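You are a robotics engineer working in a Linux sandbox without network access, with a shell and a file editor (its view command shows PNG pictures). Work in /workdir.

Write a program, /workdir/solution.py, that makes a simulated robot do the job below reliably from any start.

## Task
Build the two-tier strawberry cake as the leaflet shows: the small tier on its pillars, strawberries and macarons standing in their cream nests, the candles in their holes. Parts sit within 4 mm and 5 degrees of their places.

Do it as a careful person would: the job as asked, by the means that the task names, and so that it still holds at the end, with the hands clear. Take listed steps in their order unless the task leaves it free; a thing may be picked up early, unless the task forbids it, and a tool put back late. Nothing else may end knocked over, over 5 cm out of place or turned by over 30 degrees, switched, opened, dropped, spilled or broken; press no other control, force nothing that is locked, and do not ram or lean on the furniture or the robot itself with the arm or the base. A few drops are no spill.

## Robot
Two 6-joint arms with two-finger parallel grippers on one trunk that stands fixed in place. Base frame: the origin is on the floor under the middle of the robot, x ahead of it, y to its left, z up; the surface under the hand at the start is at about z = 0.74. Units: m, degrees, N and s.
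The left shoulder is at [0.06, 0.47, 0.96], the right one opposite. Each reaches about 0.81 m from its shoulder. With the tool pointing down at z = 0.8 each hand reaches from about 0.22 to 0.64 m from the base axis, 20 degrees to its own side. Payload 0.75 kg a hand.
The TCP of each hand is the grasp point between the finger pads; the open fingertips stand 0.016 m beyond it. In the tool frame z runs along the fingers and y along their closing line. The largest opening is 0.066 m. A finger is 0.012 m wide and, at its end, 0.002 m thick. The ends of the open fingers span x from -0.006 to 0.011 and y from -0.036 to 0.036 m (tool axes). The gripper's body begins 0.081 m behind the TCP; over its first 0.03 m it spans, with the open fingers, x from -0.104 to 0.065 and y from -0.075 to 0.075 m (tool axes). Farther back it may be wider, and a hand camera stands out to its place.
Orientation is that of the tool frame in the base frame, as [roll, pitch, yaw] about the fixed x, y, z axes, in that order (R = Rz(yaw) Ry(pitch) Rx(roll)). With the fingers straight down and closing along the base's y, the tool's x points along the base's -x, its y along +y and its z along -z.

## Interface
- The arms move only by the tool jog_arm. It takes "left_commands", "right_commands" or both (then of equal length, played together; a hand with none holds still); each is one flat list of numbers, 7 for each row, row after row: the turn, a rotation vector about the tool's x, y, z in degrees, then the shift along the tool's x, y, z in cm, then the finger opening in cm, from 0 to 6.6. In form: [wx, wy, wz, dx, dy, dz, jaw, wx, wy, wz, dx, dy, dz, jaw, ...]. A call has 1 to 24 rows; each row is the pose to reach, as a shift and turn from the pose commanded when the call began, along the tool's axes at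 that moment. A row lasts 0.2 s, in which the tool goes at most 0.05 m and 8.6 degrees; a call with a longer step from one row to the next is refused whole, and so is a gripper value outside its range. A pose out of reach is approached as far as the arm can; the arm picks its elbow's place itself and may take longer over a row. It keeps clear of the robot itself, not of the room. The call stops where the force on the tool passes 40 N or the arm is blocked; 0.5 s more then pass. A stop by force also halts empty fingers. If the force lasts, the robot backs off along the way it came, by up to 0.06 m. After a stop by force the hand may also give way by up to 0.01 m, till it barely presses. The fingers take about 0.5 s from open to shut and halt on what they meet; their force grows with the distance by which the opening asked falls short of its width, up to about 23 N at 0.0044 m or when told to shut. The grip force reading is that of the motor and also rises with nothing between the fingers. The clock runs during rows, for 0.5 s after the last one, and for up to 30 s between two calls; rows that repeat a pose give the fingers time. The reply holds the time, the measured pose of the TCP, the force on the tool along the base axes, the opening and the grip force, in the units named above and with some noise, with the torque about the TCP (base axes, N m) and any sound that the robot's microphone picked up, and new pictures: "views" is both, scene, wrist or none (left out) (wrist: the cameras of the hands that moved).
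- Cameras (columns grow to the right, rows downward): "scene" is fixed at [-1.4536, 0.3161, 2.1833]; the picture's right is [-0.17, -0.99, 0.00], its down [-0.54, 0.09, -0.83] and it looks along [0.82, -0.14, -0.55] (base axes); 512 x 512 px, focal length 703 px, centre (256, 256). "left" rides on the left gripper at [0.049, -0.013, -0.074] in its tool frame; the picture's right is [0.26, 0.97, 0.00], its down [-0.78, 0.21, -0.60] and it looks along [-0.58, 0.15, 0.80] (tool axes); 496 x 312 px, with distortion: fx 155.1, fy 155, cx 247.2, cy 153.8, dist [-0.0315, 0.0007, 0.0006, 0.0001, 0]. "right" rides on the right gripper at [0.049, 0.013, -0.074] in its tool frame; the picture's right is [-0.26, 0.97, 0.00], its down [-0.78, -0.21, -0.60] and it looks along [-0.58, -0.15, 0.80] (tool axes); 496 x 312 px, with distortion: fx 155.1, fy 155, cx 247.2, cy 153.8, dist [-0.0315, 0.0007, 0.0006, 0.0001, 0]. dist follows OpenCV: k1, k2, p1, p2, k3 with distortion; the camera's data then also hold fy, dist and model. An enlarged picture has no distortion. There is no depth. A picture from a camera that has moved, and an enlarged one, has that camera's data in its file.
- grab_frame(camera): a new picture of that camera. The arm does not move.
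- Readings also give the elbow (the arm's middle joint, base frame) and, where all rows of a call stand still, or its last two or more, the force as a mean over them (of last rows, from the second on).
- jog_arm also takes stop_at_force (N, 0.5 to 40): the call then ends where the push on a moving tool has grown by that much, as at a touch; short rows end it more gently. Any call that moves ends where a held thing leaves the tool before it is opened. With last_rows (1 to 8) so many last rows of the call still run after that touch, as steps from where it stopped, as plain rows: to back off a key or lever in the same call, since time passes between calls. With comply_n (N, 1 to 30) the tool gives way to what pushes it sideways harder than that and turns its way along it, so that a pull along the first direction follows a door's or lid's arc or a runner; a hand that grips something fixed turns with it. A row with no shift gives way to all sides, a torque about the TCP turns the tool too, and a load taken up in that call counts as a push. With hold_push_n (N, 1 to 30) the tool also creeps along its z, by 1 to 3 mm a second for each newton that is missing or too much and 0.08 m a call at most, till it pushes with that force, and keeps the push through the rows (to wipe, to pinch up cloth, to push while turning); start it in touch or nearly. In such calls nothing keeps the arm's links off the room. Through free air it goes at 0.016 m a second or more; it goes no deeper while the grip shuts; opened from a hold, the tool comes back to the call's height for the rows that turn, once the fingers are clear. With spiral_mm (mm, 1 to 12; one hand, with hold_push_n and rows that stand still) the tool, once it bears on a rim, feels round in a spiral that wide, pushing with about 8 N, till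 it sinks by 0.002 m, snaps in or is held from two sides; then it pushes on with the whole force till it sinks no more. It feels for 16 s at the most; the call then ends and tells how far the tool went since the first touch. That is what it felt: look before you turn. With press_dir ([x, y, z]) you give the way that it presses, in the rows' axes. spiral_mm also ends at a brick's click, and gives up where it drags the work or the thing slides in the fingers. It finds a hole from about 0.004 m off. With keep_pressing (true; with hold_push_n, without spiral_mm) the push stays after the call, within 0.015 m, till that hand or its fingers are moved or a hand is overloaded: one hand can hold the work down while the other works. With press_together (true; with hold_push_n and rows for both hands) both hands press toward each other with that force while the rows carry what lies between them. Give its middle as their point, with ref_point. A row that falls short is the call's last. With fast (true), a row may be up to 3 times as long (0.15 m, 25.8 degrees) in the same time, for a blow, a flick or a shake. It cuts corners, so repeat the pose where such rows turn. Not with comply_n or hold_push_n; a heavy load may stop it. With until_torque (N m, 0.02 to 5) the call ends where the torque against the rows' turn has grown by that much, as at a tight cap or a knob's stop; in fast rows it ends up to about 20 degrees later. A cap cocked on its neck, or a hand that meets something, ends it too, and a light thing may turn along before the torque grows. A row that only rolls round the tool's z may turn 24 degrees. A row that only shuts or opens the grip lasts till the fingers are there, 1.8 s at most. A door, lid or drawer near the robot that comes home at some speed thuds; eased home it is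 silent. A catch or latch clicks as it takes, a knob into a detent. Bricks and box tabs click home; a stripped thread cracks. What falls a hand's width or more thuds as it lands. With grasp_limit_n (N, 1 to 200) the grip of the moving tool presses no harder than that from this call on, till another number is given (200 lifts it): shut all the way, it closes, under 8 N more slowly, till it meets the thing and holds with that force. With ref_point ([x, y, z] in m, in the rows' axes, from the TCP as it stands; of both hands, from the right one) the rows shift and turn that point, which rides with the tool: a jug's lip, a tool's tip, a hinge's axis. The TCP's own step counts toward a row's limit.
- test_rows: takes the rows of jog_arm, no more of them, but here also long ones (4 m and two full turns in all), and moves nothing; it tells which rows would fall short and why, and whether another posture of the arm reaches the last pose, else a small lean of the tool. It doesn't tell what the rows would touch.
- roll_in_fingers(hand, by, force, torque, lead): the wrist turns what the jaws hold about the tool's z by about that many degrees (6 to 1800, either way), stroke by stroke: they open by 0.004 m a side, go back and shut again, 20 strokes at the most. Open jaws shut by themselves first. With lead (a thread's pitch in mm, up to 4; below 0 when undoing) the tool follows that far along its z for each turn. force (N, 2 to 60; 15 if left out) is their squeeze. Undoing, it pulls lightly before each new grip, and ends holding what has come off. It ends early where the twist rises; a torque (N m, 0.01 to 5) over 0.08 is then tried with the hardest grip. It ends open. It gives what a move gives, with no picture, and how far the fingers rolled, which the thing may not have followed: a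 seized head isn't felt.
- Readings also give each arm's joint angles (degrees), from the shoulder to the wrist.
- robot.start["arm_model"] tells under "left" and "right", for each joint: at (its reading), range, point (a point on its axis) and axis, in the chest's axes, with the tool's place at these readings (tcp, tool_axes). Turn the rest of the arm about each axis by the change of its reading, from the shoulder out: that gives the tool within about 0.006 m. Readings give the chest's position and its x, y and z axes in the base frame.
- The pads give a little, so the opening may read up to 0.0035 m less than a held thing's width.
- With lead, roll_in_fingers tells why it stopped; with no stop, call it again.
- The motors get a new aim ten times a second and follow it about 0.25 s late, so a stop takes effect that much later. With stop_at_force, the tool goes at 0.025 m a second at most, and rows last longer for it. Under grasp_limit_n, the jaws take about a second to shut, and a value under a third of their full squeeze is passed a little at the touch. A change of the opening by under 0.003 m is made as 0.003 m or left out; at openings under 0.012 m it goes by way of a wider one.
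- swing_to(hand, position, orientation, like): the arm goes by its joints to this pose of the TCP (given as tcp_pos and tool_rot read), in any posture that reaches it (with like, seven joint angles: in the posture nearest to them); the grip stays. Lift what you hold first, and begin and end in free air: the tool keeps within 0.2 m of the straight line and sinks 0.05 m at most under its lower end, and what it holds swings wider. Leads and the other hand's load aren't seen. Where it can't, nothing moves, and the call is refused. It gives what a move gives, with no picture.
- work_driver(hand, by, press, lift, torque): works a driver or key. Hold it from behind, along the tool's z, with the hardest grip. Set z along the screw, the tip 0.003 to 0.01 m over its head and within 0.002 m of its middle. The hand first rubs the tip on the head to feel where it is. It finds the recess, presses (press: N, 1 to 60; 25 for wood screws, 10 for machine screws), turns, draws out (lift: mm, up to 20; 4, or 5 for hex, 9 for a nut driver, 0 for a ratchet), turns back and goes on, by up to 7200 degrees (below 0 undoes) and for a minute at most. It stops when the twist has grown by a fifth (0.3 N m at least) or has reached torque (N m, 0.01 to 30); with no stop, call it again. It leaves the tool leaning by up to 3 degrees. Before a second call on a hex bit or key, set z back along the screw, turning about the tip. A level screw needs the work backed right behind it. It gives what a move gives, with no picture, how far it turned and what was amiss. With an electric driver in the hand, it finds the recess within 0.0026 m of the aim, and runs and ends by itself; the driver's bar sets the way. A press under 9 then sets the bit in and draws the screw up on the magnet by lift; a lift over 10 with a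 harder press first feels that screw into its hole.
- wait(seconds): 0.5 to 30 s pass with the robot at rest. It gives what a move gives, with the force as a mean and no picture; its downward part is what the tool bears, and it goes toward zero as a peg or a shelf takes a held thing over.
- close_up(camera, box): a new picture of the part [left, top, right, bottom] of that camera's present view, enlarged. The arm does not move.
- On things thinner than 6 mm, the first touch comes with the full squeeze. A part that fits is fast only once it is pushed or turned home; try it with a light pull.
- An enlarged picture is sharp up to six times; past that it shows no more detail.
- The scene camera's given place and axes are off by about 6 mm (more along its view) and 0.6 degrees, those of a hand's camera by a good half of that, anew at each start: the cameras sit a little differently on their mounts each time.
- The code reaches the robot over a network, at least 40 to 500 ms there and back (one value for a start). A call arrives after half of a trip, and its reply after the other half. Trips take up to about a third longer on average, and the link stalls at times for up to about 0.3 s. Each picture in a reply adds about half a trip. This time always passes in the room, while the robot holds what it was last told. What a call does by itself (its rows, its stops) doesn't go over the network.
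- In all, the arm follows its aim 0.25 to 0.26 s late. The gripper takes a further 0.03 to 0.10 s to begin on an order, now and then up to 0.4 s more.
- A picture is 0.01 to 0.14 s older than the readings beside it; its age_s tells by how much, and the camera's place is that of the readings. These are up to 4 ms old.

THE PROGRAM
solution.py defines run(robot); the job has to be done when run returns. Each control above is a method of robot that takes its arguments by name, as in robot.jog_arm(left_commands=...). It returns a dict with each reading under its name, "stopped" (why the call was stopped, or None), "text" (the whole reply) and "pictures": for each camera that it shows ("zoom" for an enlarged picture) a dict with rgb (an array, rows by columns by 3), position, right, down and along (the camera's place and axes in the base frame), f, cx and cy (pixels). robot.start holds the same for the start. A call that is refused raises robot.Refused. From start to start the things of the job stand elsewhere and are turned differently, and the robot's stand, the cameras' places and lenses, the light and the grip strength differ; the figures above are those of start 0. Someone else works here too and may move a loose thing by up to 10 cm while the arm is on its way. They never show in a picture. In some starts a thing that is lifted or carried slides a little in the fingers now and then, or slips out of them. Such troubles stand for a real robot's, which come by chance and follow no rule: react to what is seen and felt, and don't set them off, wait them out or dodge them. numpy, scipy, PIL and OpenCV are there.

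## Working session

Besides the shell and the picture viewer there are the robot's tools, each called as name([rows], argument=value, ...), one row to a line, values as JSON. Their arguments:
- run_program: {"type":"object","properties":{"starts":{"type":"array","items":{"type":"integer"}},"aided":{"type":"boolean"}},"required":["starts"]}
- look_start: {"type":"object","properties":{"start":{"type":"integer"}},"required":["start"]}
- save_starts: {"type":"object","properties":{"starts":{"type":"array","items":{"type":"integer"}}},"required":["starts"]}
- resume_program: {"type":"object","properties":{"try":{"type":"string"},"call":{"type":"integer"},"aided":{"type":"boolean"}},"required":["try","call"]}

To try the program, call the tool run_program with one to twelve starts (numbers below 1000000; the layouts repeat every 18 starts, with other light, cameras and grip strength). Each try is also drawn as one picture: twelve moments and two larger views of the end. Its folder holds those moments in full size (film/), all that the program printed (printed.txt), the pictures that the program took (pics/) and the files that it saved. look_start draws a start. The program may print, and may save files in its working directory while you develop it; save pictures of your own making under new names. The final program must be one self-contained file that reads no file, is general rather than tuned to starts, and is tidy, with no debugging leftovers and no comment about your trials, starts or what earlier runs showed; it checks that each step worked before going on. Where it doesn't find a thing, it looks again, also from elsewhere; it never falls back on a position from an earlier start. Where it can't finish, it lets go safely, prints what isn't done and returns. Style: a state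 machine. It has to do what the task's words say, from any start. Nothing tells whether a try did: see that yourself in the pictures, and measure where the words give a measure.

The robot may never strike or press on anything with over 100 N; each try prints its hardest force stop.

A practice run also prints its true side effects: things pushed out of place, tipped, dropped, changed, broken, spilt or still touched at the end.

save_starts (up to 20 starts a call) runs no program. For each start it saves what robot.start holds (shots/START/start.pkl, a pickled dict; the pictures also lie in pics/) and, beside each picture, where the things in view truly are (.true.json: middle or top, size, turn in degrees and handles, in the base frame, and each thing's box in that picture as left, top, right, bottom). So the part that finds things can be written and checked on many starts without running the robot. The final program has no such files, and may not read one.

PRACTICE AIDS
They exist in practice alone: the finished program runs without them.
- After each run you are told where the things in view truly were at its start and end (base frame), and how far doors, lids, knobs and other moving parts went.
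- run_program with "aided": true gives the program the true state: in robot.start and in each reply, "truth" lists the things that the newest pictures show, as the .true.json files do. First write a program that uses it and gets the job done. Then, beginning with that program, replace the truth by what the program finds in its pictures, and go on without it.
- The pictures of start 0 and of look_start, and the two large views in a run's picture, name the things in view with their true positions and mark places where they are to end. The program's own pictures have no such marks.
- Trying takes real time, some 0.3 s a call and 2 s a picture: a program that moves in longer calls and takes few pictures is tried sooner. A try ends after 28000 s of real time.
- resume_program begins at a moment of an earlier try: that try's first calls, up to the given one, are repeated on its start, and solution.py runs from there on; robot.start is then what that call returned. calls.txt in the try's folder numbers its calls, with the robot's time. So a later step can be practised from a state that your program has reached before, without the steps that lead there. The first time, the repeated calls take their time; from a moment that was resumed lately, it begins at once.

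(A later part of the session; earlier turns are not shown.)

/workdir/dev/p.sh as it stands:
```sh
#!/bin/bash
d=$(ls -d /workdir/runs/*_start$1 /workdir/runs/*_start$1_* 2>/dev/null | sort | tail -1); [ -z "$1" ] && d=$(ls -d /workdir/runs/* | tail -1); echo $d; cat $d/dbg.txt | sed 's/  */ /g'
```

resume_program(try="027_start0", call=390, aided=true)

```text
start 0: the program ran to its end; ended at 1671 s after 527 calls; force stops 0; side effects: none; picture: runs/039_start0/film.png
truly, at the start (base frame, m): large cake tier middle [0.545, 0.018, 0.781], turned -92.0 degrees; small cake tier middle [0.382, -0.251, 0.774], turned -52.0 degrees; cake pillar middle [0.578, -0.243, 0.798], turned -82.0 degrees; cake pillar middle [0.585, -0.295, 0.798], turned -82.0 degrees; cake pillar middle [0.593, -0.346, 0.798], turned -82.0 degrees; cake pillar middle [0.6, -0.398, 0.798], turned -82.0 degrees; birthday candle middle [0.525, -0.237, 0.788], turned -82.0 degrees; birthday candle middle [0.531, -0.282, 0.788], turned -82.0 degrees; birthday candle middle [0.538, -0.328, 0.788], turned -82.0 degrees; birthday candle middle [0.544, -0.373, 0.788], turned -82.0 degrees; birthday candle middle [0.55, -0.419, 0.788], turned -82.0 degrees; hulled strawberry middle [0.284, 0.009, 0.759], turned -70.0 degrees; hulled strawberry middle [0.505, 0.239, 0.767], turned 152.0 degrees; hulled strawberry middle [0.692, 0.319, 0.759], turned -104.0 degrees; hulled strawberry middle [0.314, 0.123, 0.759], turned 47.0 degrees; hulled strawberry middle [0.684, 0.242, 0.759], turned 104.0 degrees
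truly, at the end (base frame, m): large cake tier middle [0.505, 0.031, 0.781], turned -96.0 degrees; small cake tier middle [0.382, -0.251, 0.774], turned -52.0 degrees; cake pillar middle [0.538, 0.058, 0.818], turned 11.0 degrees; cake pillar middle [0.478, 0.064, 0.818], turned -31.0 degrees; cake pillar middle [0.531, -0.002, 0.818], turned -33.0 degrees; cake pillar middle [0.471, 0.005, 0.818], turned -37.0 degrees; birthday candle middle [0.524, -0.237, 0.788], turned -82.0 degrees; birthday candle middle [0.531, -0.282, 0.788], turned -82.0 degrees; birthday candle middle [0.537, -0.328, 0.788], turned -82.0 degrees; birthday candle middle [0.544, -0.373, 0.788], turned -82.0 degrees; birthday candle middle [0.55, -0.419, 0.788], turned -82.0 degrees; hulled strawberry middle [0.439, -0.022, 0.835], turned -151.0 degrees; hulled strawberry middle [0.452, 0.097, 0.835], turned 133.0 degrees; hulled strawberry middle [0.692, 0.319, 0.759], turned -104.0 degrees; hulled strawberry middle [0.558, -0.035, 0.835], turned 23.0 degrees; hulled strawberry middle [0.571, 0.083, 0.835], turned 83.0 degrees
take_tier: the small tier is not where it was
take_tier: the small tier is not where it was
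take_tier: the small tier is not where it was
take_tier: the small tier is not where it was
take_tier: the small tier is not where it was
take_tier: the small tier is not where it was
take_tier: the small tier is not where it was
take_tier: the small tier is not where it was
take_tier: the small tier is not where it was
take_tier: the small tier is not where it was
the small tier could not be set on its pillars
the small tier could not be set on its pillars
the small tier could not be set on its pillars
the small tier could not be set on its pillars
Not done: 1 x small tier, 1 x strawberry, 5 x candle
```

```bash
cd /workdir; dev/p.sh 0 | grep -v 'anchor\|width\|near\|take' | cut -c1-150 | head -150
```

```text
/workdir/runs/039_start0
><lambda> [390] t686
HAUL [390] t686 large tier c0.1 (548,19,-1°) (478,59,-1°) [('left', 30), ('right', 38)]
>locate [416] t760
 [420] cake sup 0.81 [311] [252] [ 2.8 -2.2 -0.4 0. -0.3 -0.9]
MOVE [420] t769 macaron left c1.4 (599,204,764) -> (569,54,820) tilt 22/37 
 [434] grip sup 0.88 [31 43] [24 41] [-1. 0.4 1.2 0.4 -0.4 -0.7]
 [434] line [ 0.2 -0.7 -35.6] 0.4125
 [439] grip sup 0.85 [31 31] [23 30] [ 0. 0.2 0.2 0.7 -0.3 -0. ]
 [439] line [ -0.6 -0.3 -17.1] 1.0808
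 [440] lower 15.6738 1.4957 [-1.3 0.1 -3. ]
 [441] lower 3.6957 -0.8171 [-0.6 0.2 3. ]
 [447] seat sup 0.92 [68 38] [60 38] [ 0.8 0.4 1. 0.1 -2.5 0.5]
MOVE [447] t811 macaron left c1.0 (597,361,764) -> (478,-30,820) tilt 0/37 
 [465] grip sup 0.87 [28 32] [21 31] [ 1.2 0.3 -0.1 1. -1.6 -0.7]
 [465] line [ -0.5 1.1 -39.9] 1.4341
 [471] grip sup 0.90 [28 44] [21 44] [-0. -0.4 0. -1.1 -0.5 0.3]
 [471] line [ 0.5 0.5 -18.6] 0.9497
 [472] lower 16.9978 -1.0118 [-0.8 0.2 -0.5]
 [478] seat sup 0.88 [55 47] [46 44] [-0.9 0.4 0.8 -0.2 3.2 2.2]
MOVE [478] t867 macaron left c0.3 (598,309,764) -> (484,146,820) tilt 0/0 
 [494] grip sup 0.82 [27 44] [16 42] [ 0.4 -0.1 1.7 -4.1 1.2 0.2]
 [494] line [ 0.9 -0. -35.7] 4.4051
 [501] grip sup 0.82 [27 40] [17 38] [ 0.5 0.4 0. -0.6 -1.7 -2.3]
 [501] line [ 0.1 -0.7 -14. ] 2.4367
 [511] grip sup 0.84 [27 40] [17 39] [-0.2 0. 0. -0.7 0.5 -0.5]
 [511] line [ -0.6 0.5 -15.8] 0.7277
 [512] lower 14.2697 -0.5514 [-1. -0.8 -0.9]
 [518] seat sup 0.84 [68 43] [55 38] [-0.3 -1.5 0.6 -5.9 1.5 -4.1]
 [531] seat again sup 0.92 [49 57 38] [45 52 36] [-0.8 -0.9 1.1 0.3 0.5 -1.6]
MOVE [531] t955 macaron left c0.4 (599,256,764) -> (393,61,820) tilt 7/0 
 [545] grip sup 0.78 [28 27] [20 23] [-0.4 -0. 0.4 -0. -0.6 0.2]
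 [545] line [ -0.3 1.1 -39. ] 0.2702
 [550] grip sup 0.82 [28 27] [20 25] [ 0.5 -0.2 0.1 -0.6 -3.5 0.7]
 [550] line [ -0. 1. -15.5] 0.7813
 [560] grip sup 0.79 [26 30] [21 23] [ 0.1 0.5 0.4 1.8 -0.4 0.4]
 [560] line [ 0.5 0.1 -12.5] 1.7313
 [561] lower 11.0027 2.917 [-1.7 0.4 -4.4]
 [562] lower 5.117 2.7447 [-1.5 -0.2 0.9]
 [568] seat sup 0.90 [64 48] [58 43] [ 1.1 -0.1 -0.6 1.8 1.6 1. ]
>choose_haul [568] t1015
HAUL [568] t1015 large tier c0.3 (481,57,-2°) (508,29,-2°) [('left', 30), ('right', 38)]
>locate [595] t1089
 [599] cake sup 0.66 [164] [109] [ 0.9 1.1 -1. 0.1 -0.5 -1.6]
>choose_haul [599] t1097
>inspect [599] t1097
 [614] seat sup 0.85 [45 30 21 13] [32 29 21 11] [ 0.1 0.5 0.3 -2.9 -12.1 -0.2]
 [623] seat again sup 0.87 [48 49 49] [43 43 41] [ 0.3 0.8 0.8 1.1 -3.2 -5.1]
 [623] seat sup 0.91 [45 46 47 19] [44 38 45 16] [-0.6 -0.3 -0.6 1.2 -3.7 -5.9]
 [623] seat sup 0.91 [48 48 48 33] [46 47 35 33] [ 0.2 -0.1 0.8 0.2 -2.9 1. ]
 [623] seat sup 0.86 [48 47 48 42] [30 46 43 40] [ 0.6 0.3 0.5 3. -2.1 3.2]
 [623] seat sup 0.86 [48 49 58 34] [39 46 53 25] [ 0.1 -1.2 0.7 -2.1 -1.9 -1.9]
 [623] seat sup 0.80 [58 58 52 45] [46 44 40 41] [ 1.3 0.8 0.7 2.9 1.2 -1.1]
 [623] seat sup 0.90 [39 48 36 49] [31 43 36 44] [ 0.2 0.6 0.5 3.3 2.3 -1.8]
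 [623] seat sup 0.87 [58 50 49 57] [48 50 39 49] [-0.9 1.7 1.2 0. 0.5 -0.6]
 [623] seat sup 0.85 [ 2 31 70 32] [ 0 20 67 28] [-0.1 0.2 0. 0.9 -0.3 0.2]
 [623] seat sup 0.87 [69 56 72 53] [57 49 61 51] [-0.2 -0. -0. 0.1 -0.1 0.9]
 [623] seat sup 0.91 [64 37 70 56] [55 35 63 54] [ 0.6 2.2 0.7 1.9 -0.5 -0.4]
 [623] seat sup 0.83 [40 72 53 34] [26 71 36 33] [-0.5 0.6 0.1 0.5 0.9 -0.2]
>choose_haul [623] t1134
HAUL [623] t1134 small tier c4.1 (386,-249,-51°) (386,-249,-51°) (508,31,-95°) (508,31,-95°) seat [('left', 45), ('right', 23)]
>recover [628] t1146
>locate [628] t1146
 [634] small sup 0.94 [170 164] [157 157] [-1.1 0.7 0.6 -0.1 -0.3 0.4]
>choose_haul [634] t1160
HAUL [634] t1160 small tier c4.6 (384,-248,-51°) (384,-248,-51°) (508,31,-95°) (508,31,-95°) seat [('left', 45), ('right', 22)]
>recover [639] t1171
>locate [639] t1171
 [645] small sup 0.94 [172 166] [165 154] [ 0.1 0.2 0.5 0. -0.2 -0. ]
>choose_haul [645] t1185
HAUL [645] t1185 small tier c4.5 (384,-248,-51°) (384,-248,-51°) (508,31,-95°) (508,31,-95°) seat [('left', 45), ('right', 22)]
>recover [650] t1196
>locate [650] t1196
 [656] small sup 0.85 [165 166] [136 147] [ 0.1 -0.1 0. 0.1 -0.2 -0. ]
>choose_haul [656] t1210
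HAUL [656] t1210 small tier c4.5 (385,-248,-51°) (385,-248,-51°) (508,31,-95°) (508,31,-95°) seat [('left', 45), ('right', 22)]
>recover [661] t1221
>locate [661] t1221
 [667] small sup 0.92 [166 165] [159 146] [ 0.1 -1. 0. 0.1 0. -0. ]
>choose_haul [667] t1234
HAUL [667] t1234 small tier c4.4 (385,-249,-51°) (385,-249,-51°) (508,31,-95°) (508,31,-95°) seat [('left', 45), ('right', 23)]
>recover [672] t1245
>locate [672] t1245
 [678] small sup 0.88 [164 169] [151 143] [-0.1 0.5 0.2 0.1 -0.2 0.1]
>choose_haul [678] t1258
HAUL [678] t1258 small tier c4.5 (385,-249,-51°) (385,-249,-51°) (508,31,-95°) (508,31,-95°) seat [('left', 45), ('right', 22)]
>recover [683] t1270
>locate [683] t1270
 [689] small sup 0.93 [169 166] [159 151] [-0.1 0.8 0.3 0.1 -0.2 0. ]
>choose_haul [689] t1283
HAUL [689] t1283 small tier c4.5 (384,-248,-51°) (384,-248,-51°) (508,31,-95°) (508,31,-95°) seat [('left', 45), ('right', 22)]
>recover [694] t1294
>locate [694] t1294
 [700] small sup 0.90 [148 165] [135 147] [ 0.1 -0.1 0.3 0.1 -0.1 -0. ]
>choose_haul [700] t1308
HAUL [700] t1308 small tier c4.4 (385,-248,-51°) (385,-248,-51°) (508,31,-95°) (508,31,-95°) seat [('left', 45), ('right', 22)]
>recover [705] t1319
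>locate [705] t1319
 [712] small sup 0.93 [171 164] [164 148] [-0.2 -1.2 -0.2 0.1 0.1 -0. ]
>choose_haul [712] t1334
HAUL [712] t1334 small tier c4.4 (385,-250,-51°) (385,-250,-51°) (508,31,-95°) (508,31,-95°) seat [('left', 45), ('right', 23)]
>recover [717] t1346
>locate [717] t1346
 [723] small sup 0.93 [164 170] [150 162] [-0.1 1. 0.4 0. -0.2 0. ]
>choose_haul [723] t1359
HAUL [723] t1359 small tier c4.5 (384,-248,-51°) (384,-248,-51°) (508,31,-95°) (508,31,-95°) seat [('left', 45), ('right', 22)]
>recover [728] t1371
>locate [728] t1371
 [734] small sup 0.89 [174 165] [164 138] [ 0.2 -1. -0. 0.1 -0.1 -0.1]
>choose_haul [734] t1384
>survey [734] t1384
 [790] found strawberry (694,323,758) home err 4
 [790] found candle (528,-235,788) home err 4
 [790] found candle (535,-281,788) home err 4
 [790] found candle (555,-417,789) home err 5
 [790] found candle (549,-371,789) home err 5
 [790] found candle (541,-327,789) home err 3
>locate [790] t1453
 [792] cake sup 0.80 [184] [148] [ 0.3 0.3 -0.5 0.1 -0.6 0.2]
 [797] small sup 0.91 [139 166] [130 149] [-0.2 1.1 0.3 0. -0.2 0.1]
>choose_haul [797] t1476
>survey [797] t1476
 [846] found strawberry (693,322,758) home err 3
 [846] found candle (528,-235,789) home err 4
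 [846] found candle (535,-280,788) home err 4
 [846] found candle (541,-326,789) home err 4
 [846] found candle (555,-417,789) home err 5
 [846] found candle (549,-371,788) home err 5
>locate [846] t1532
 [848] cake sup 0.81 [171] [138] [ 0.1 0.2 -0.8 0.1 -0.3 -0.1]
 [853] small sup 0.92 [166 171] [148 162] [ 0.4 -1.1 0.2 0.1 0. -0.1]
>choose_haul [853] t1556
>survey [853] t1556
 [908] found strawberry (693,322,758) home err 3
 [908] found candle (529,-235,789) home err 4
 [908] found candle (543,-327,788) home err 5
 [908] found candle (536,-281,788) home err 5
 [908] found candle (554,-417,788) home err 4
 [908] found candle (548,-372,789) home err 4
>locate [908] t1638
 [911] cake sup 0.84 [180] [151] [ 0.5 0. -0.8 0.1 -0.6 -0.1]
 [916] small sup 0.94 [172 166] [162 155] [-0.4 1. 0.4 -0. -0.2 0.2]
>choose_haul [916] t1667
>finish [916] t1667
 TRUE [-0.6 -0. -0.1] 0 
 TRUE [ 0. -1.6 -0.1] 0 
 TRUE [ 0.6 0. -0.1] 0 
 TRUE [-0. 0.6 -0.1] 0 
 TRUE [ 0.1 -0.3 0. ] 0 
 TRUE [-1.1 0.3 0. ] 0 
```

```bash
cd /workdir && ls && wc -l src/*.py && cat src/85_hauling.py
```

```text
dev
pics
runs
shots
solution.py
src
start0
   122 src/10_geometry.py
   267 src/20_arm.py
   187 src/30_vision.py
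   202 src/40_shapes.py
   130 src/50_calibration.py
   242 src/55_world.py
   137 src/60_search.py
   201 src/65_looking.py
   185 src/70_planning.py
   236 src/80_handling.py
   282 src/85_hauling.py
   319 src/90_builder.py
  2510 total
# ---------------------------------------------------------------------------
# Moving the tiers: the small one by its handles, the large one by its pillars
# ---------------------------------------------------------------------------

SMALL_TIER_MASS = 0.24
LEEWAY = 0.042          # how far from where it stood the large tier is left


class Haul:
    """One hand or both move a tier through some poses; to a seat, or along the table."""

    def __init__(self, tier, way, holds):
        self.tier, self.way, self.holds = tier, way, holds
        self.cost = sum(hold.cost for hold in holds)
        self.seat = None
        self.aim = way[0]                       # the pose that the hands are told to give the tier
        self.tools = {}                         # each tool's pose in the tier's frame

    def lead(self, aim, speed=0.04, learn=0.0):
        way = passing([self.aim, aim], speed)
        follow({arm: arm.joints_along(way @ tool) for arm, tool in self.tools.items()}, learn=learn)
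        self.aim = aim
        for hold in self.holds:
            check_hold(hold)

    def felt(self, corrections=np.eye(4)):
        """The tier's pose as the hands' poses tell it."""
        now, own = corrections @ [arm.tool for arm in self.tools], np.array(list(self.tools.values()))
        if len(own) == 1:
            return now[0] @ invert(own[0])
        now, own = (frame_along(ends[1] - ends[0], ends.mean(0)) for ends in (place_of(now), place_of(own)))
        return now @ invert(own)


def passing(way, speed):
    """The poses of the rows that lead through some poses."""
    return np.concatenate([blend(a, b, soft_shares(a, b, speed)) for a, b in zip(way, way[1:])])


def holds_on(world, arm, tier, part, way):
    """The best few ways in which a hand can hold a part of a tier all along a way."""
    picks, widths, costs = GRIPS[part.shape].plain(np.inf if part is tier else 0.3)
    local = invert(tier.pose) @ part.pose @ picks
    q = arm.solve(passing(way, 0.2)[:, None] @ local)
    costs = np.where(arm.within_limits(q).all(0) & (np.abs(np.diff(q, axis=0)).max((0, 2)) < 15),
                     costs + awkwardness(q).max(0), np.inf)
    for end in (way[0], way[-1]):
        good = np.isfinite(costs)
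        with world.supposing(tier, end):
            costs[good] += stance_costs(world, arm, part, end @ local[good], widths[good], 0) / 2
    best = np.argsort(costs)[:min(np.isfinite(costs).sum(), 12)]
    spheres = body_spheres(arm, q[::3, best], widths[best])
    gaps = np.minimum(world.clearance(spheres, ignore=world.stack(tier)), world.clutter_clearance(spheres)).min(0)
    return [Move(costs[k], arm, part, None, part.pose, picks[k], picks[k], widths[k]) for k in best[gaps > 0.003]]


def plan_haul(world, tier, way, arms):
    """The best holds for one hand or both; None if there are none."""
    parts = [tier] if tier is world.small_tier else [thing for thing in world.parts(PILLAR) if thing.seat]
    choices = []
    for arm in arms:
        choices.append([hold for part in parts for hold in holds_on(world, arm, tier, part, way)])
        if not choices[-1]:
            return None
    for holds in sorted(product(*choices), key=lambda holds: sum(hold.cost for hold in holds)):
        if len(holds) == 1 or fit_together(*holds):
            return Haul(tier, way, holds)


def fit_together(one, other):
    if norm(place_of(one.part_pose @ one.pick) - place_of(other.part_pose @ other.pick)) < 0.08:
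        return False
    these, those = (body_spheres(hold.arm, hold.postures, hold.width + SPARE) for hold in (one, other))
    return spheres_apart(these, those.reshape(-1, 4)).min() > 0.025


def sliding_gap(world, tier, path):
    """How near a tier comes to other things as it slides along a path."""
    rim = as_spheres(apply(path, tier.shape.rim))
    rim[..., 2] = TABLE + 0.02
    gaps = [thing.distance(rim[..., :3] - low * Z).min(-1) for thing in world.things for low in (0, 0.014)
            if thing not in world.stack(tier)]
    return np.min(gaps + [world.clutter_clearance(rim) + 0.01], 0)


def slides_freely(world, tier, way):
    gaps = sliding_gap(world, tier, passing(way, 0.1))
    return gaps.min() > min(gaps[0] - MM, 0.008) and gaps[-1] > min(gaps[0], 0.012) - MM


def strain(world, seats, cakes):
    """For poses of the large tier: how hard the worst of some seats on it is to reach with a plain, steep grip."""
    worst = np.zeros(len(cakes))
    for seat in seats:
        both = seat.shape is SMALL_TIER
        tools = seat.local @ GRIPS[seat.shape].plain(1 if both else 0.1)[0]
        tools = cakes[:, None] @ tools[angle_between(axis_of(tools), -Z) < (35 if both else 50)]
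        costs = []
        for arm in world.arms:
            q = arm.solve(shift(np.outer([0, 0.04], Z))[:, None, None] @ tools)
            costs.append(np.where(arm.within_limits(q), awkwardness(q), 20).max(0).min(1))
        worst = np.maximum(worst, np.max(costs, 0) if both else np.min(costs, 0))
    return worst


def plan_shift(world, seats, limit):
    """Both hands slide the large tier, to within a limit of where it stood, so that they can reach some seats on it."""
    cake = world.cake
    offsets = lattice((-0.12, -0.06, 0), (0.04, 0.06, 0), 0.01).reshape(-1, 3)
    goals = shift(world.cake_origin + offsets[norm(offsets) <= limit] - place_of(cake.pose)) @ cake.pose
    astray = norm(place_of(cake.pose) - world.cake_origin) > limit + 0.005
    gains = (strain(world, seats, shift(0.003 * X) @ cake.pose[None]) + 30 * astray
             - strain(world, seats, shift(0.008 * X) @ goals) - norm(place_of(goals) - place_of(cake.pose)) / 0.07 - 1)
    for goal in goals[np.argsort(-gains)[:min(np.sum(gains > 0), 60)]]:
        haul = slides_freely(world, cake, [cake.pose, goal]) and plan_haul(world, cake, [cake.pose, goal], world.arms)
        if haul:
            return haul


def carrying_way(start, seat):
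    high = max(place_of(start)[2], place_of(seat.pose)[2] + seat.depth) + 0.022
    return [start, *(shift((high - place_of(T)[2]) * Z) @ T for T in (start, seat.pose)), seat.pose]


def plan_carry(world, seat):
    haul = plan_haul(world, world.small_tier, carrying_way(world.small_tier.pose, seat), world.arms)
    if haul:
        haul.seat = seat
    return haul


def plan_slide(world, seat):
    """One hand slides the small tier to where both can take it to its seat."""
    tier, left, right = world.small_tier, *world.arms
    x, y, yaw = combinations(np.arange(0.25, 0.5, 0.015), np.arange(-0.34, 0.3, 0.02), np.arange(-60, 61, 15))
    goals = shift(np.column_stack([x, y, 0 * x + place_of(tier.pose)[2]])) @ turn(2, heading(seat.pose[:3, 0]) + yaw)
    reach = np.max([norm(apply(goals, [0.16 * X, -0.16 * X]) - arm.shoulder).min(1) for arm in world.arms], 0)
    gaps, steps = sliding_gap(world, tier, goals), place_of(goals) - place_of(tier.pose)
    past_cake = world.cake.distance(tier.middle + np.multiply.outer(np.linspace(0, 1, 8), steps)).min(0) < 0.03
    costs = (norm(steps) + past_cake + 5 * np.maximum(reach - 0.6, 0) + np.abs(yaw) / 1000 + 3 * np.maximum(0.03 - gaps, 0)
             + world.random.uniform(0, 0.03, len(x)) + np.where(gaps > 0.012, 0, np.inf))
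    best = None
    for goal in goals[np.argsort(costs)[:min(np.isfinite(costs).sum(), 60)]]:
        with world.supposing(tier, goal):
            carry = plan_carry(world, seat)
        if carry and (best is None or carry.cost < best.cost):
            slide = find_slide(world, tier, goal)
            if slide:
                slide.cost = slide.cost / 2 + carry.cost
                best = slide if best is None or slide.cost < best.cost else best
        if best and best.cost < 6:
            break
    return best


def find_slide(world, tier, goal):
    """Straight to a goal while turning either way round, else by a detour."""
    start, arm = tier.pose, nearest_arm(world, tier.middle)
    angle = heading((goal @ invert(start))[:3, 0])
    for attempt in range(60):
        detour = np.append(world.random.normal(0, min(attempt // 2, 12) / 250, 2), 0)
        share = world.random.uniform(0, 1) if attempt > 1 else 0.5
        whole = angle - 360 * np.sign(angle) * (attempt % 2 and abs(angle) > 130)
        middle = shift((place_of(goal) - place_of(start)) / 2 + detour) @ start @ turn(2, np.clip(share * whole, -170, 170))
        way = [start, middle, goal]
        haul = slides_freely(world, tier, way) and plan_haul(world, tier, way, [arm])
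        if haul:
            return haul


def plan_small_tier(world, seat, fussy):
    """Carry the small tier to its seat, or slide it first. If it can't face as the leaflet shows, it faces backward."""
    for _ in range(2):
        carry = plan_carry(world, seat)
        slide = cost_of(carry) > fussy and not world.small_tier.seat and plan_slide(world, seat)
        if carry or slide:
            return min(carry, slide, key=cost_of)
        seat.local = seat.local @ turn(2, 180)


def plan_room(world, seat):
    """Slide the large tier so that the hands find room to bring the small one."""
    cake = world.cake
    for offset in LEEWAY * circle(8)[[0, 1, 7, 2, 6, 3, 5, 4]]:
        goal = shift(world.cake_origin + offset - place_of(cake.pose)) @ cake.pose
        if strain(world, [seat], goal[None])[0] < 5 and slides_freely(world, cake, [cake.pose, goal]):
            with world.supposing(cake, goal):
                helps = plan_small_tier(world, seat, np.inf)
            haul = helps and plan_haul(world, cake, [cake.pose, goal], world.arms)
            if haul:
                return haul


def take_tier(world, haul):
    for arm in world.arms:
        world.travel(arm, PARK)
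    for hold in haul.holds:
        come_near(world, hold)
    for hold in haul.holds:
        close_on(hold)
        haul.tools[hold.arm] = invert(grip_of(hold) @ invert(hold.part.pose) @ haul.tier.pose)
    haul.aim = haul.felt()


def slide_tier(world, haul):
    """The small tier is eased up a little. The large one drags, so each leg of its way makes up for the last one's lag."""
    if haul.tier is world.small_tier:
        for goal in haul.way[1:]:
            haul.lead(shift(MM * Z) @ goal)
    else:
        for goal in blend(*haul.way, np.array([0.35, 0.7, 1])):
            lag = as_nudge(invert(haul.felt()) @ haul.aim) * [1, 1, 0, 0, 0, 1]
            haul.lead(goal @ nudge(np.clip(lag, -10, 10)))


def carry_tier(haul, goal):
    """Up, across and down to a goal."""
    unseat(haul.tier)
    for arm in haul.tools:
        arm.load = SMALL_TIER_MASS / 2
    for T in (haul.aim, goal):
        haul.lead(shift((place_of(haul.way[1]) - place_of(T)) * Z) @ T, learn=0.3)
    haul.lead(goal, learn=0.4)


def sight_tier(world, haul):
    """Measure the hands against the large tier and, where a camera looks over it, the small tier in the hands."""
    tier, corrections, views = haul.tier, [], []
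    tier.pose = haul.felt()
    for arm in haul.tools:
        try:
            corrections.append(anchor(world, arm, world.cake, place_of(arm.tool) - 0.06 * Z))
        except Astray:
            corrections.append(np.eye(4))
        if place_of(arm.tool @ arm.mount)[2] > place_of(tier.pose)[2] + 0.025:
            views.append(world.look(arm, place_of(tier.pose), 0.07))
            views[-1].camera = corrections[-1] @ views[-1].camera
    felt = haul.felt(np.array(corrections))
    fit = Fit(SMALL_TIER, felt, views, (3, 0.7, 3, 2, 1.5, 0.5), reach=5, slop=(0.2, 0.1), frame=felt @ shift(-0.035 * Z))
    note('held tier', fit, felt, felt)
    return np.array(corrections), invert(felt) @ fit.pose if fit.support > 0.6 else np.eye(4)


def seat_tier(world, haul):
    """Line the sockets up with the pillars and let the tier down; if it rests on their tops, try a little to each side."""
    seat, sockets = haul.seat, shift(SMALL_TIER.foot * Z)
    corrections, slid = sight_tier(world, haul)
    for offset in np.vstack([0 * Z, 0.0022 * circle(6), 0.004 * circle(8, 20)]):
        hover = shift(offset + (seat.depth + 0.005) * Z) @ seat.pose
        for attempt in range(4):
            felt = haul.felt(corrections) @ slid
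            miss = as_nudge(invert(hover @ sockets) @ felt @ sockets)
            note('tier line', miss)
            if np.all(np.abs(miss) < np.array([0.8, 0.8, 2, 9, 1.2, 0.8]) * (1 + attempt / 4)):
                break
            aim = hover @ invert(felt) @ haul.aim
            haul.lead(shift([-0.009, 0, 0.008]) @ aim)
            haul.lead(aim)
        above = haul.aim
        haul.lead(shift(-(0.0105 + miss[2] * MM) * Z) @ above)
        height = place_of(haul.felt(corrections) @ slid)[2] - place_of(seat.pose)[2]
        note('tier down', height / MM, as_nudge(invert(hover) @ haul.felt(corrections) @ slid))
        if height < seat.depth - 0.003:
            haul.lead(shift(-(height + 0.001) * Z) @ haul.aim)
            break
        haul.lead(shift([-0.009, 0, 0.008]) @ above)
        haul.lead(above)
    else:
        haul.lead(shift(-0.006 * Z) @ haul.aim)
    haul.tier.seat = seat


def leave_tier(world, haul):
    felt = haul.felt()
    height = place_of(felt if haul.seat else haul.tier.pose)[2]
    world.move(haul.tier, shift([*place_of(felt)[:2], height]) @ turn(2, heading(felt[:3, 0])))
    for arm in haul.tools:
        arm.load = 0.0
        arm.relax()
    for arm in haul.tools:
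        withdraw(arm, arm.tool)
    haul.tools = {}
```

```bash
cd /workdir && cat src/90_builder.py
```

```text
# ---------------------------------------------------------------------------
# The state machine
# ---------------------------------------------------------------------------

MOST_STATES = 600
MOST_TROUBLES = 45
MOST_MOVES = 8          # for one seat
MOST_HAULS = 12


def leaflet(cake, small_tier):
    """The seats of each step, in the leaflet's order."""
    on_edge = shift(MACARON.radius * Z) @ turn(1, 90)
    return [[Seat(PILLAR, cake, hole @ shift(-0.05 * Z), 0.05) for hole in HOLES],
            [Seat(STRAWBERRY, cake, nest, NEST_HEIGHT) for nest in ROUND_NESTS],
            [Seat(MACARON, cake, nest @ on_edge, NEST_HEIGHT) for nest in SQUARE_NESTS],
            [Seat(SMALL_TIER, cake, shift(0.105 * Z) @ turn(2, -90), 0.01)],
            [Seat(STRAWBERRY, small_tier, np.eye(4), NEST_HEIGHT)],
            [Seat(CANDLE, small_tier, hole, -CANDLE.foot) for hole in CANDLE_HOLES]]


class Builder:
    """Each state is a method that does one thing and returns the next state. Trouble leads to 'recover'."""

    def __init__(self, robot):
        self.world = World(robot)
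        self.steps = []
        self.move = self.haul = None            # what the hands are at
        self.trouble = None
        self.spots = []                         # where to look for missing parts, the likeliest first
        self.doubts = set()                     # tiers that must be measured anew
        self.inspected = True                   # nothing has happened to the cake since it was last looked over
        self.failures = []                      # tool poses at which a move went wrong
        self.counts = Counter()

    def run(self):
        state = self.calibrate
        while state:
            try:
                note('STATE', self, state.__name__)
                state = state()
            except (Trouble, self.world.arms[0].robot.Refused) as trouble:
                print(f'{state.__name__}: {trouble}')
                note('TROUBLE', state.__name__, trouble)
                self.trouble = trouble
                self.count('troubles')
                state = self.recover
            if state and (self.count('states') > MOST_STATES or self.counts['troubles'] > MOST_TROUBLES):
                state = self.finish

    def count(self, what):
        self.counts[what] += 1
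        return self.counts[what]

    # Getting to know the table

    def calibrate(self):
        world = self.world
        world.cake = Thing(LARGE_TIER, calibrate(world))
        world.cake_origin = place_of(world.cake.pose)
        world.things.append(world.cake)
        return self.survey

    def survey(self):
        world = self.world
        views = survey(world, veer=70 * (self.count('surveys') - 1))
        self.steps = self.steps or leaflet(world.cake, world.small_tier)
        world.seats = sum(self.steps, [])
        for shape in PARTS:
            for part in find_parts(world, shape, views, *BENCH, world.missing(shape)):
                add_part(world, part)
        self.spots = [np.mean([part.middle for part in world.parts(shape)], 0) for shape in PARTS
                      if 0 < world.missing(shape) < shape.count and shape.rack]
        return self.choose

    def search(self):
        """Look for missing parts where they were last, then all over the table, then survey it anew."""
        world = self.world
        if not self.spots:
            sweep = self.count('sweeps')
            if sweep > 4:
                print('parts are missing')
                return self.finish
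            if sweep % 2:
                return self.survey
            self.spots = list(lattice((0.3, -0.44, TABLE), (0.68, 0.44, TABLE), 0.18).reshape(-1, 3))
        seek_parts(world, [shape for shape in PARTS if world.missing(shape)], self.spots.pop(0), 0.13)
        return self.choose

    def lose(self, part):
        """A part is not where it was: it will be sought round there."""
        self.world.forget(part)
        spot = np.append(part.middle[:2], TABLE + 0.02)
        self.spots = [spot, spot, *(spot + 0.13 * circle(4))]

    def examine(self):
        part = self.move.part
        self.move = None
        self.lose(part)
        for found in seek_parts(self.world, [part.shape], part.middle, 0.025):
            found.measured = True
            return self.choose
        self.world.phantoms.append(part.middle)
        return self.choose

    def locate(self):
        """Measure the tiers that are in doubt."""
        world, tier = self.world, self.world.small_tier
        if world.cake in self.doubts:
            moved = locate_cake(world)
            world.cake_origin = world.cake_origin + moved * (norm(moved) > 0.02)
            self.doubts.remove(world.cake)
        if tier in self.doubts:
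            if tier.seat:
                check_seat(world, tier, [])
            else:
                locate_small_tier(world)
            self.doubts.remove(tier)
        return self.carry if self.move else self.choose

    def inspect(self):
        inspect_cake(self.world)
        self.inspected = True
        return self.choose

    # Deciding what to do next

    def choose(self):
        world = self.world
        self.move = self.haul = None
        if self.doubts:
            return self.locate
        if any(world.missing(shape) for shape in PARTS):
            return self.search
        step = next((step for step in self.steps if not all(seat.part for seat in step)), None)
        if step and step[0].shape is SMALL_TIER:
            return self.choose_haul
        if step:
            return self.choose_move(step)
        return self.finish if self.inspected else self.inspect

    def choose_move(self, step):
        world, shape = self.world, step[0].shape
        loose = [part for part in world.parts(shape) if not (part.seat and part.seat.part is part)]
        supplier = nearest_arm(world, np.mean([part.middle for part in loose], 0))
        step = sorted(step, key=lambda seat: -norm(place_of(seat.pose) - supplier.shoulder))
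        free = [seat for seat in step if not seat.part]
        shiftable = shape is not PILLAR and not world.small_tier.seat and self.counts['hauls'] < MOST_HAULS
        if shiftable and strain(world, free, world.cake.pose[None])[0] > 2:
            self.haul = plan_shift(world, free, np.inf)
            if self.haul:
                return self.take_tier
        planner = Planner(world, self.failures)
        for seat in free:
            handed_on = [later.part for later in step[step.index(seat):] if later.part]
            self.move = plan_filling(planner, seat, loose, handed_on, [other for other in free if other is not seat])
            if self.move and self.counts[seat] < MOST_MOVES:
                self.counts[seat] += self.move.part.measured
                return self.reach if self.move.part.measured else self.examine
        self.move = None
        return self.dead_end(f'no way to set a {shape.name} into its seat')

    def choose_haul(self):
        world, seat = self.world, self.steps[3][0]
        if self.counts['hauls'] >= MOST_HAULS:
            return self.dead_end('the small tier could not be set on its pillars')
        self.haul = not world.small_tier.seat and self.counts['hauls'] < MOST_HAULS / 2 and plan_shift(world, [seat], LEEWAY)
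        if not self.haul and not self.inspected:
            return self.inspect
        self.haul = self.haul or plan_small_tier(world, seat, 6 + 2 * self.counts['hauls']) or plan_room(world, seat)
        return self.take_tier if self.haul else self.dead_end('no way to bring the small tier')

    def dead_end(self, reason):
        """Look at everything anew before giving up."""
        print(reason)
        if self.count('dead ends') > 3:
            return self.finish
        for part in [part for shape in PARTS for part in self.world.parts(shape) if not part.seat]:
            self.world.forget(part)
        self.doubts = {self.world.cake, self.world.small_tier}
        return self.survey

    # One part

    def reach(self):
        self.world.make_way(self.move.arm, self.move.postures)
        come_near(self.world, self.move)
        return self.grasp

    def grasp(self):
        close_on(self.move)
        lift(self.move)
        return self.carry

    def carry(self):
        move = self.move
        postures = bring_over(self.world, move)
        if not move.seat.tier:
            set_on_table(move)
            return self.release
        post_observer(self.world, move.arm, move.seat, postures)
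        return self.insert

    def insert(self):
        self.inspected = False
        line_up(self.world, self.move)
        lower(self.move)
        return self.release

    def release(self):
        let_go(self.move)
        return self.check if self.move.seat.tier else self.choose

    def check(self):
        world, move = self.world, self.move
        if not check_seat(world, move.part, [anchored_view(world, arm, move.seat, move.part) for arm in world.arms]):
            print(f'a {move.part.shape.name} does not sit well')
            self.failures.append(move.goal)
        return self.choose

    # A tier

    def take_tier(self):
        self.count('hauls')
        take_tier(self.world, self.haul)
        self.inspected = self.inspected and self.haul.tier is not self.world.cake and not self.haul.seat
        return self.carry_tier if self.haul.seat else self.slide_tier

    def slide_tier(self):
        slide_tier(self.world, self.haul)
        return self.leave_tier

    def carry_tier(self):
        carry_tier(self.haul, shift((self.haul.seat.depth + 0.006) * Z) @ self.haul.seat.pose)
        seat_tier(self.world, self.haul)
        return self.leave_tier

    def return_tier(self):
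        """Set the small tier back where it was taken."""
        self.haul.holds, self.haul.aim = [], self.haul.felt()
        carry_tier(self.haul, self.haul.way[0])
        return self.leave_tier

    def leave_tier(self):
        haul, self.haul = self.haul, None
        self.doubts |= {haul.tier, self.world.cake} if haul.seat else {haul.tier}
        leave_tier(self.world, haul)
        return self.choose

    # When something went wrong, and the end

    def recover(self):
        world, move, haul = self.world, self.move, self.haul
        astray = getattr(self.trouble, 'thing', None)
        self.trouble = None
        if not self.steps:
            return self.survey if world.cake else self.calibrate
        if astray in (world.cake, world.small_tier):
            self.doubts |= {astray, world.cake} if astray.seat else {astray}
        if haul:
            self.doubts |= {haul.tier}
            if haul.seat and len(haul.tools) == 2 and self.count(haul) < 3 and any(arm.width > EMPTY for arm in world.arms):
                return self.return_tier
            if len(haul.tools) >= len(haul.holds):
                return self.leave_tier
            self.haul = None
        if move and move.arm.held:
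            return self.recover_held
        self.move = None
        if move and not astray:
            self.failures.append(move.goal if move.goal is not None else move.part_pose @ move.pick)
        if astray is world.small_tier and astray.seat and self.count('small tier astray') > 2:
            unseat(astray)
        if astray and isinstance(astray.shape, Part) and not (haul and astray.seat):
            self.lose(astray)
        for arm in world.arms:
            back_off(world, arm)
        return self.choose

    def recover_held(self):
        """Try the same seat again, then set the part down elsewhere. If it has dropped, it will be sought."""
        world, move = self.world, self.move
        arm, part = move.arm, move.part
        arm.set_jaw(0)
        part.pose = arm.tool @ arm.grip
        if arm.width < EMPTY:
            print(f'a {part.shape.name} has dropped')
            arm.held, self.move, self.inspected = None, None, False
            self.lose(part)
            back_off(world, arm)
            return self.choose
        move.width = arm.width
        setbacks = self.count(move)
        move.seat.setbacks += 1
        if setbacks > 6:
            return self.finish
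        raise_clear(world, arm)
        if setbacks > 2:
            self.failures.append(move.seat.pose @ move.place)
            divert(world, move)
        return self.locate if self.doubts else self.carry

    def finish(self):
        """Let go of everything, take the hands clear and tell what is left undone."""
        for arm in self.world.arms:
            for action in (put_down, back_off, lambda world, arm: world.travel(arm, PARK)):
                try:
                    action(self.world, arm)
                except (Trouble, arm.robot.Refused) as trouble:
                    print(f'finish: {trouble}')
        undone = Counter(seat.shape.name for seat in self.world.seats if not seat.part)
        if undone or not self.steps or not self.inspected:
            print('Not done:', ', '.join(f'{count} x {name}' for name, count in undone.items()) or 'the cake is unchecked')
        else:
            print('The cake is built.')


def run(robot):
    Builder(robot).run()
```

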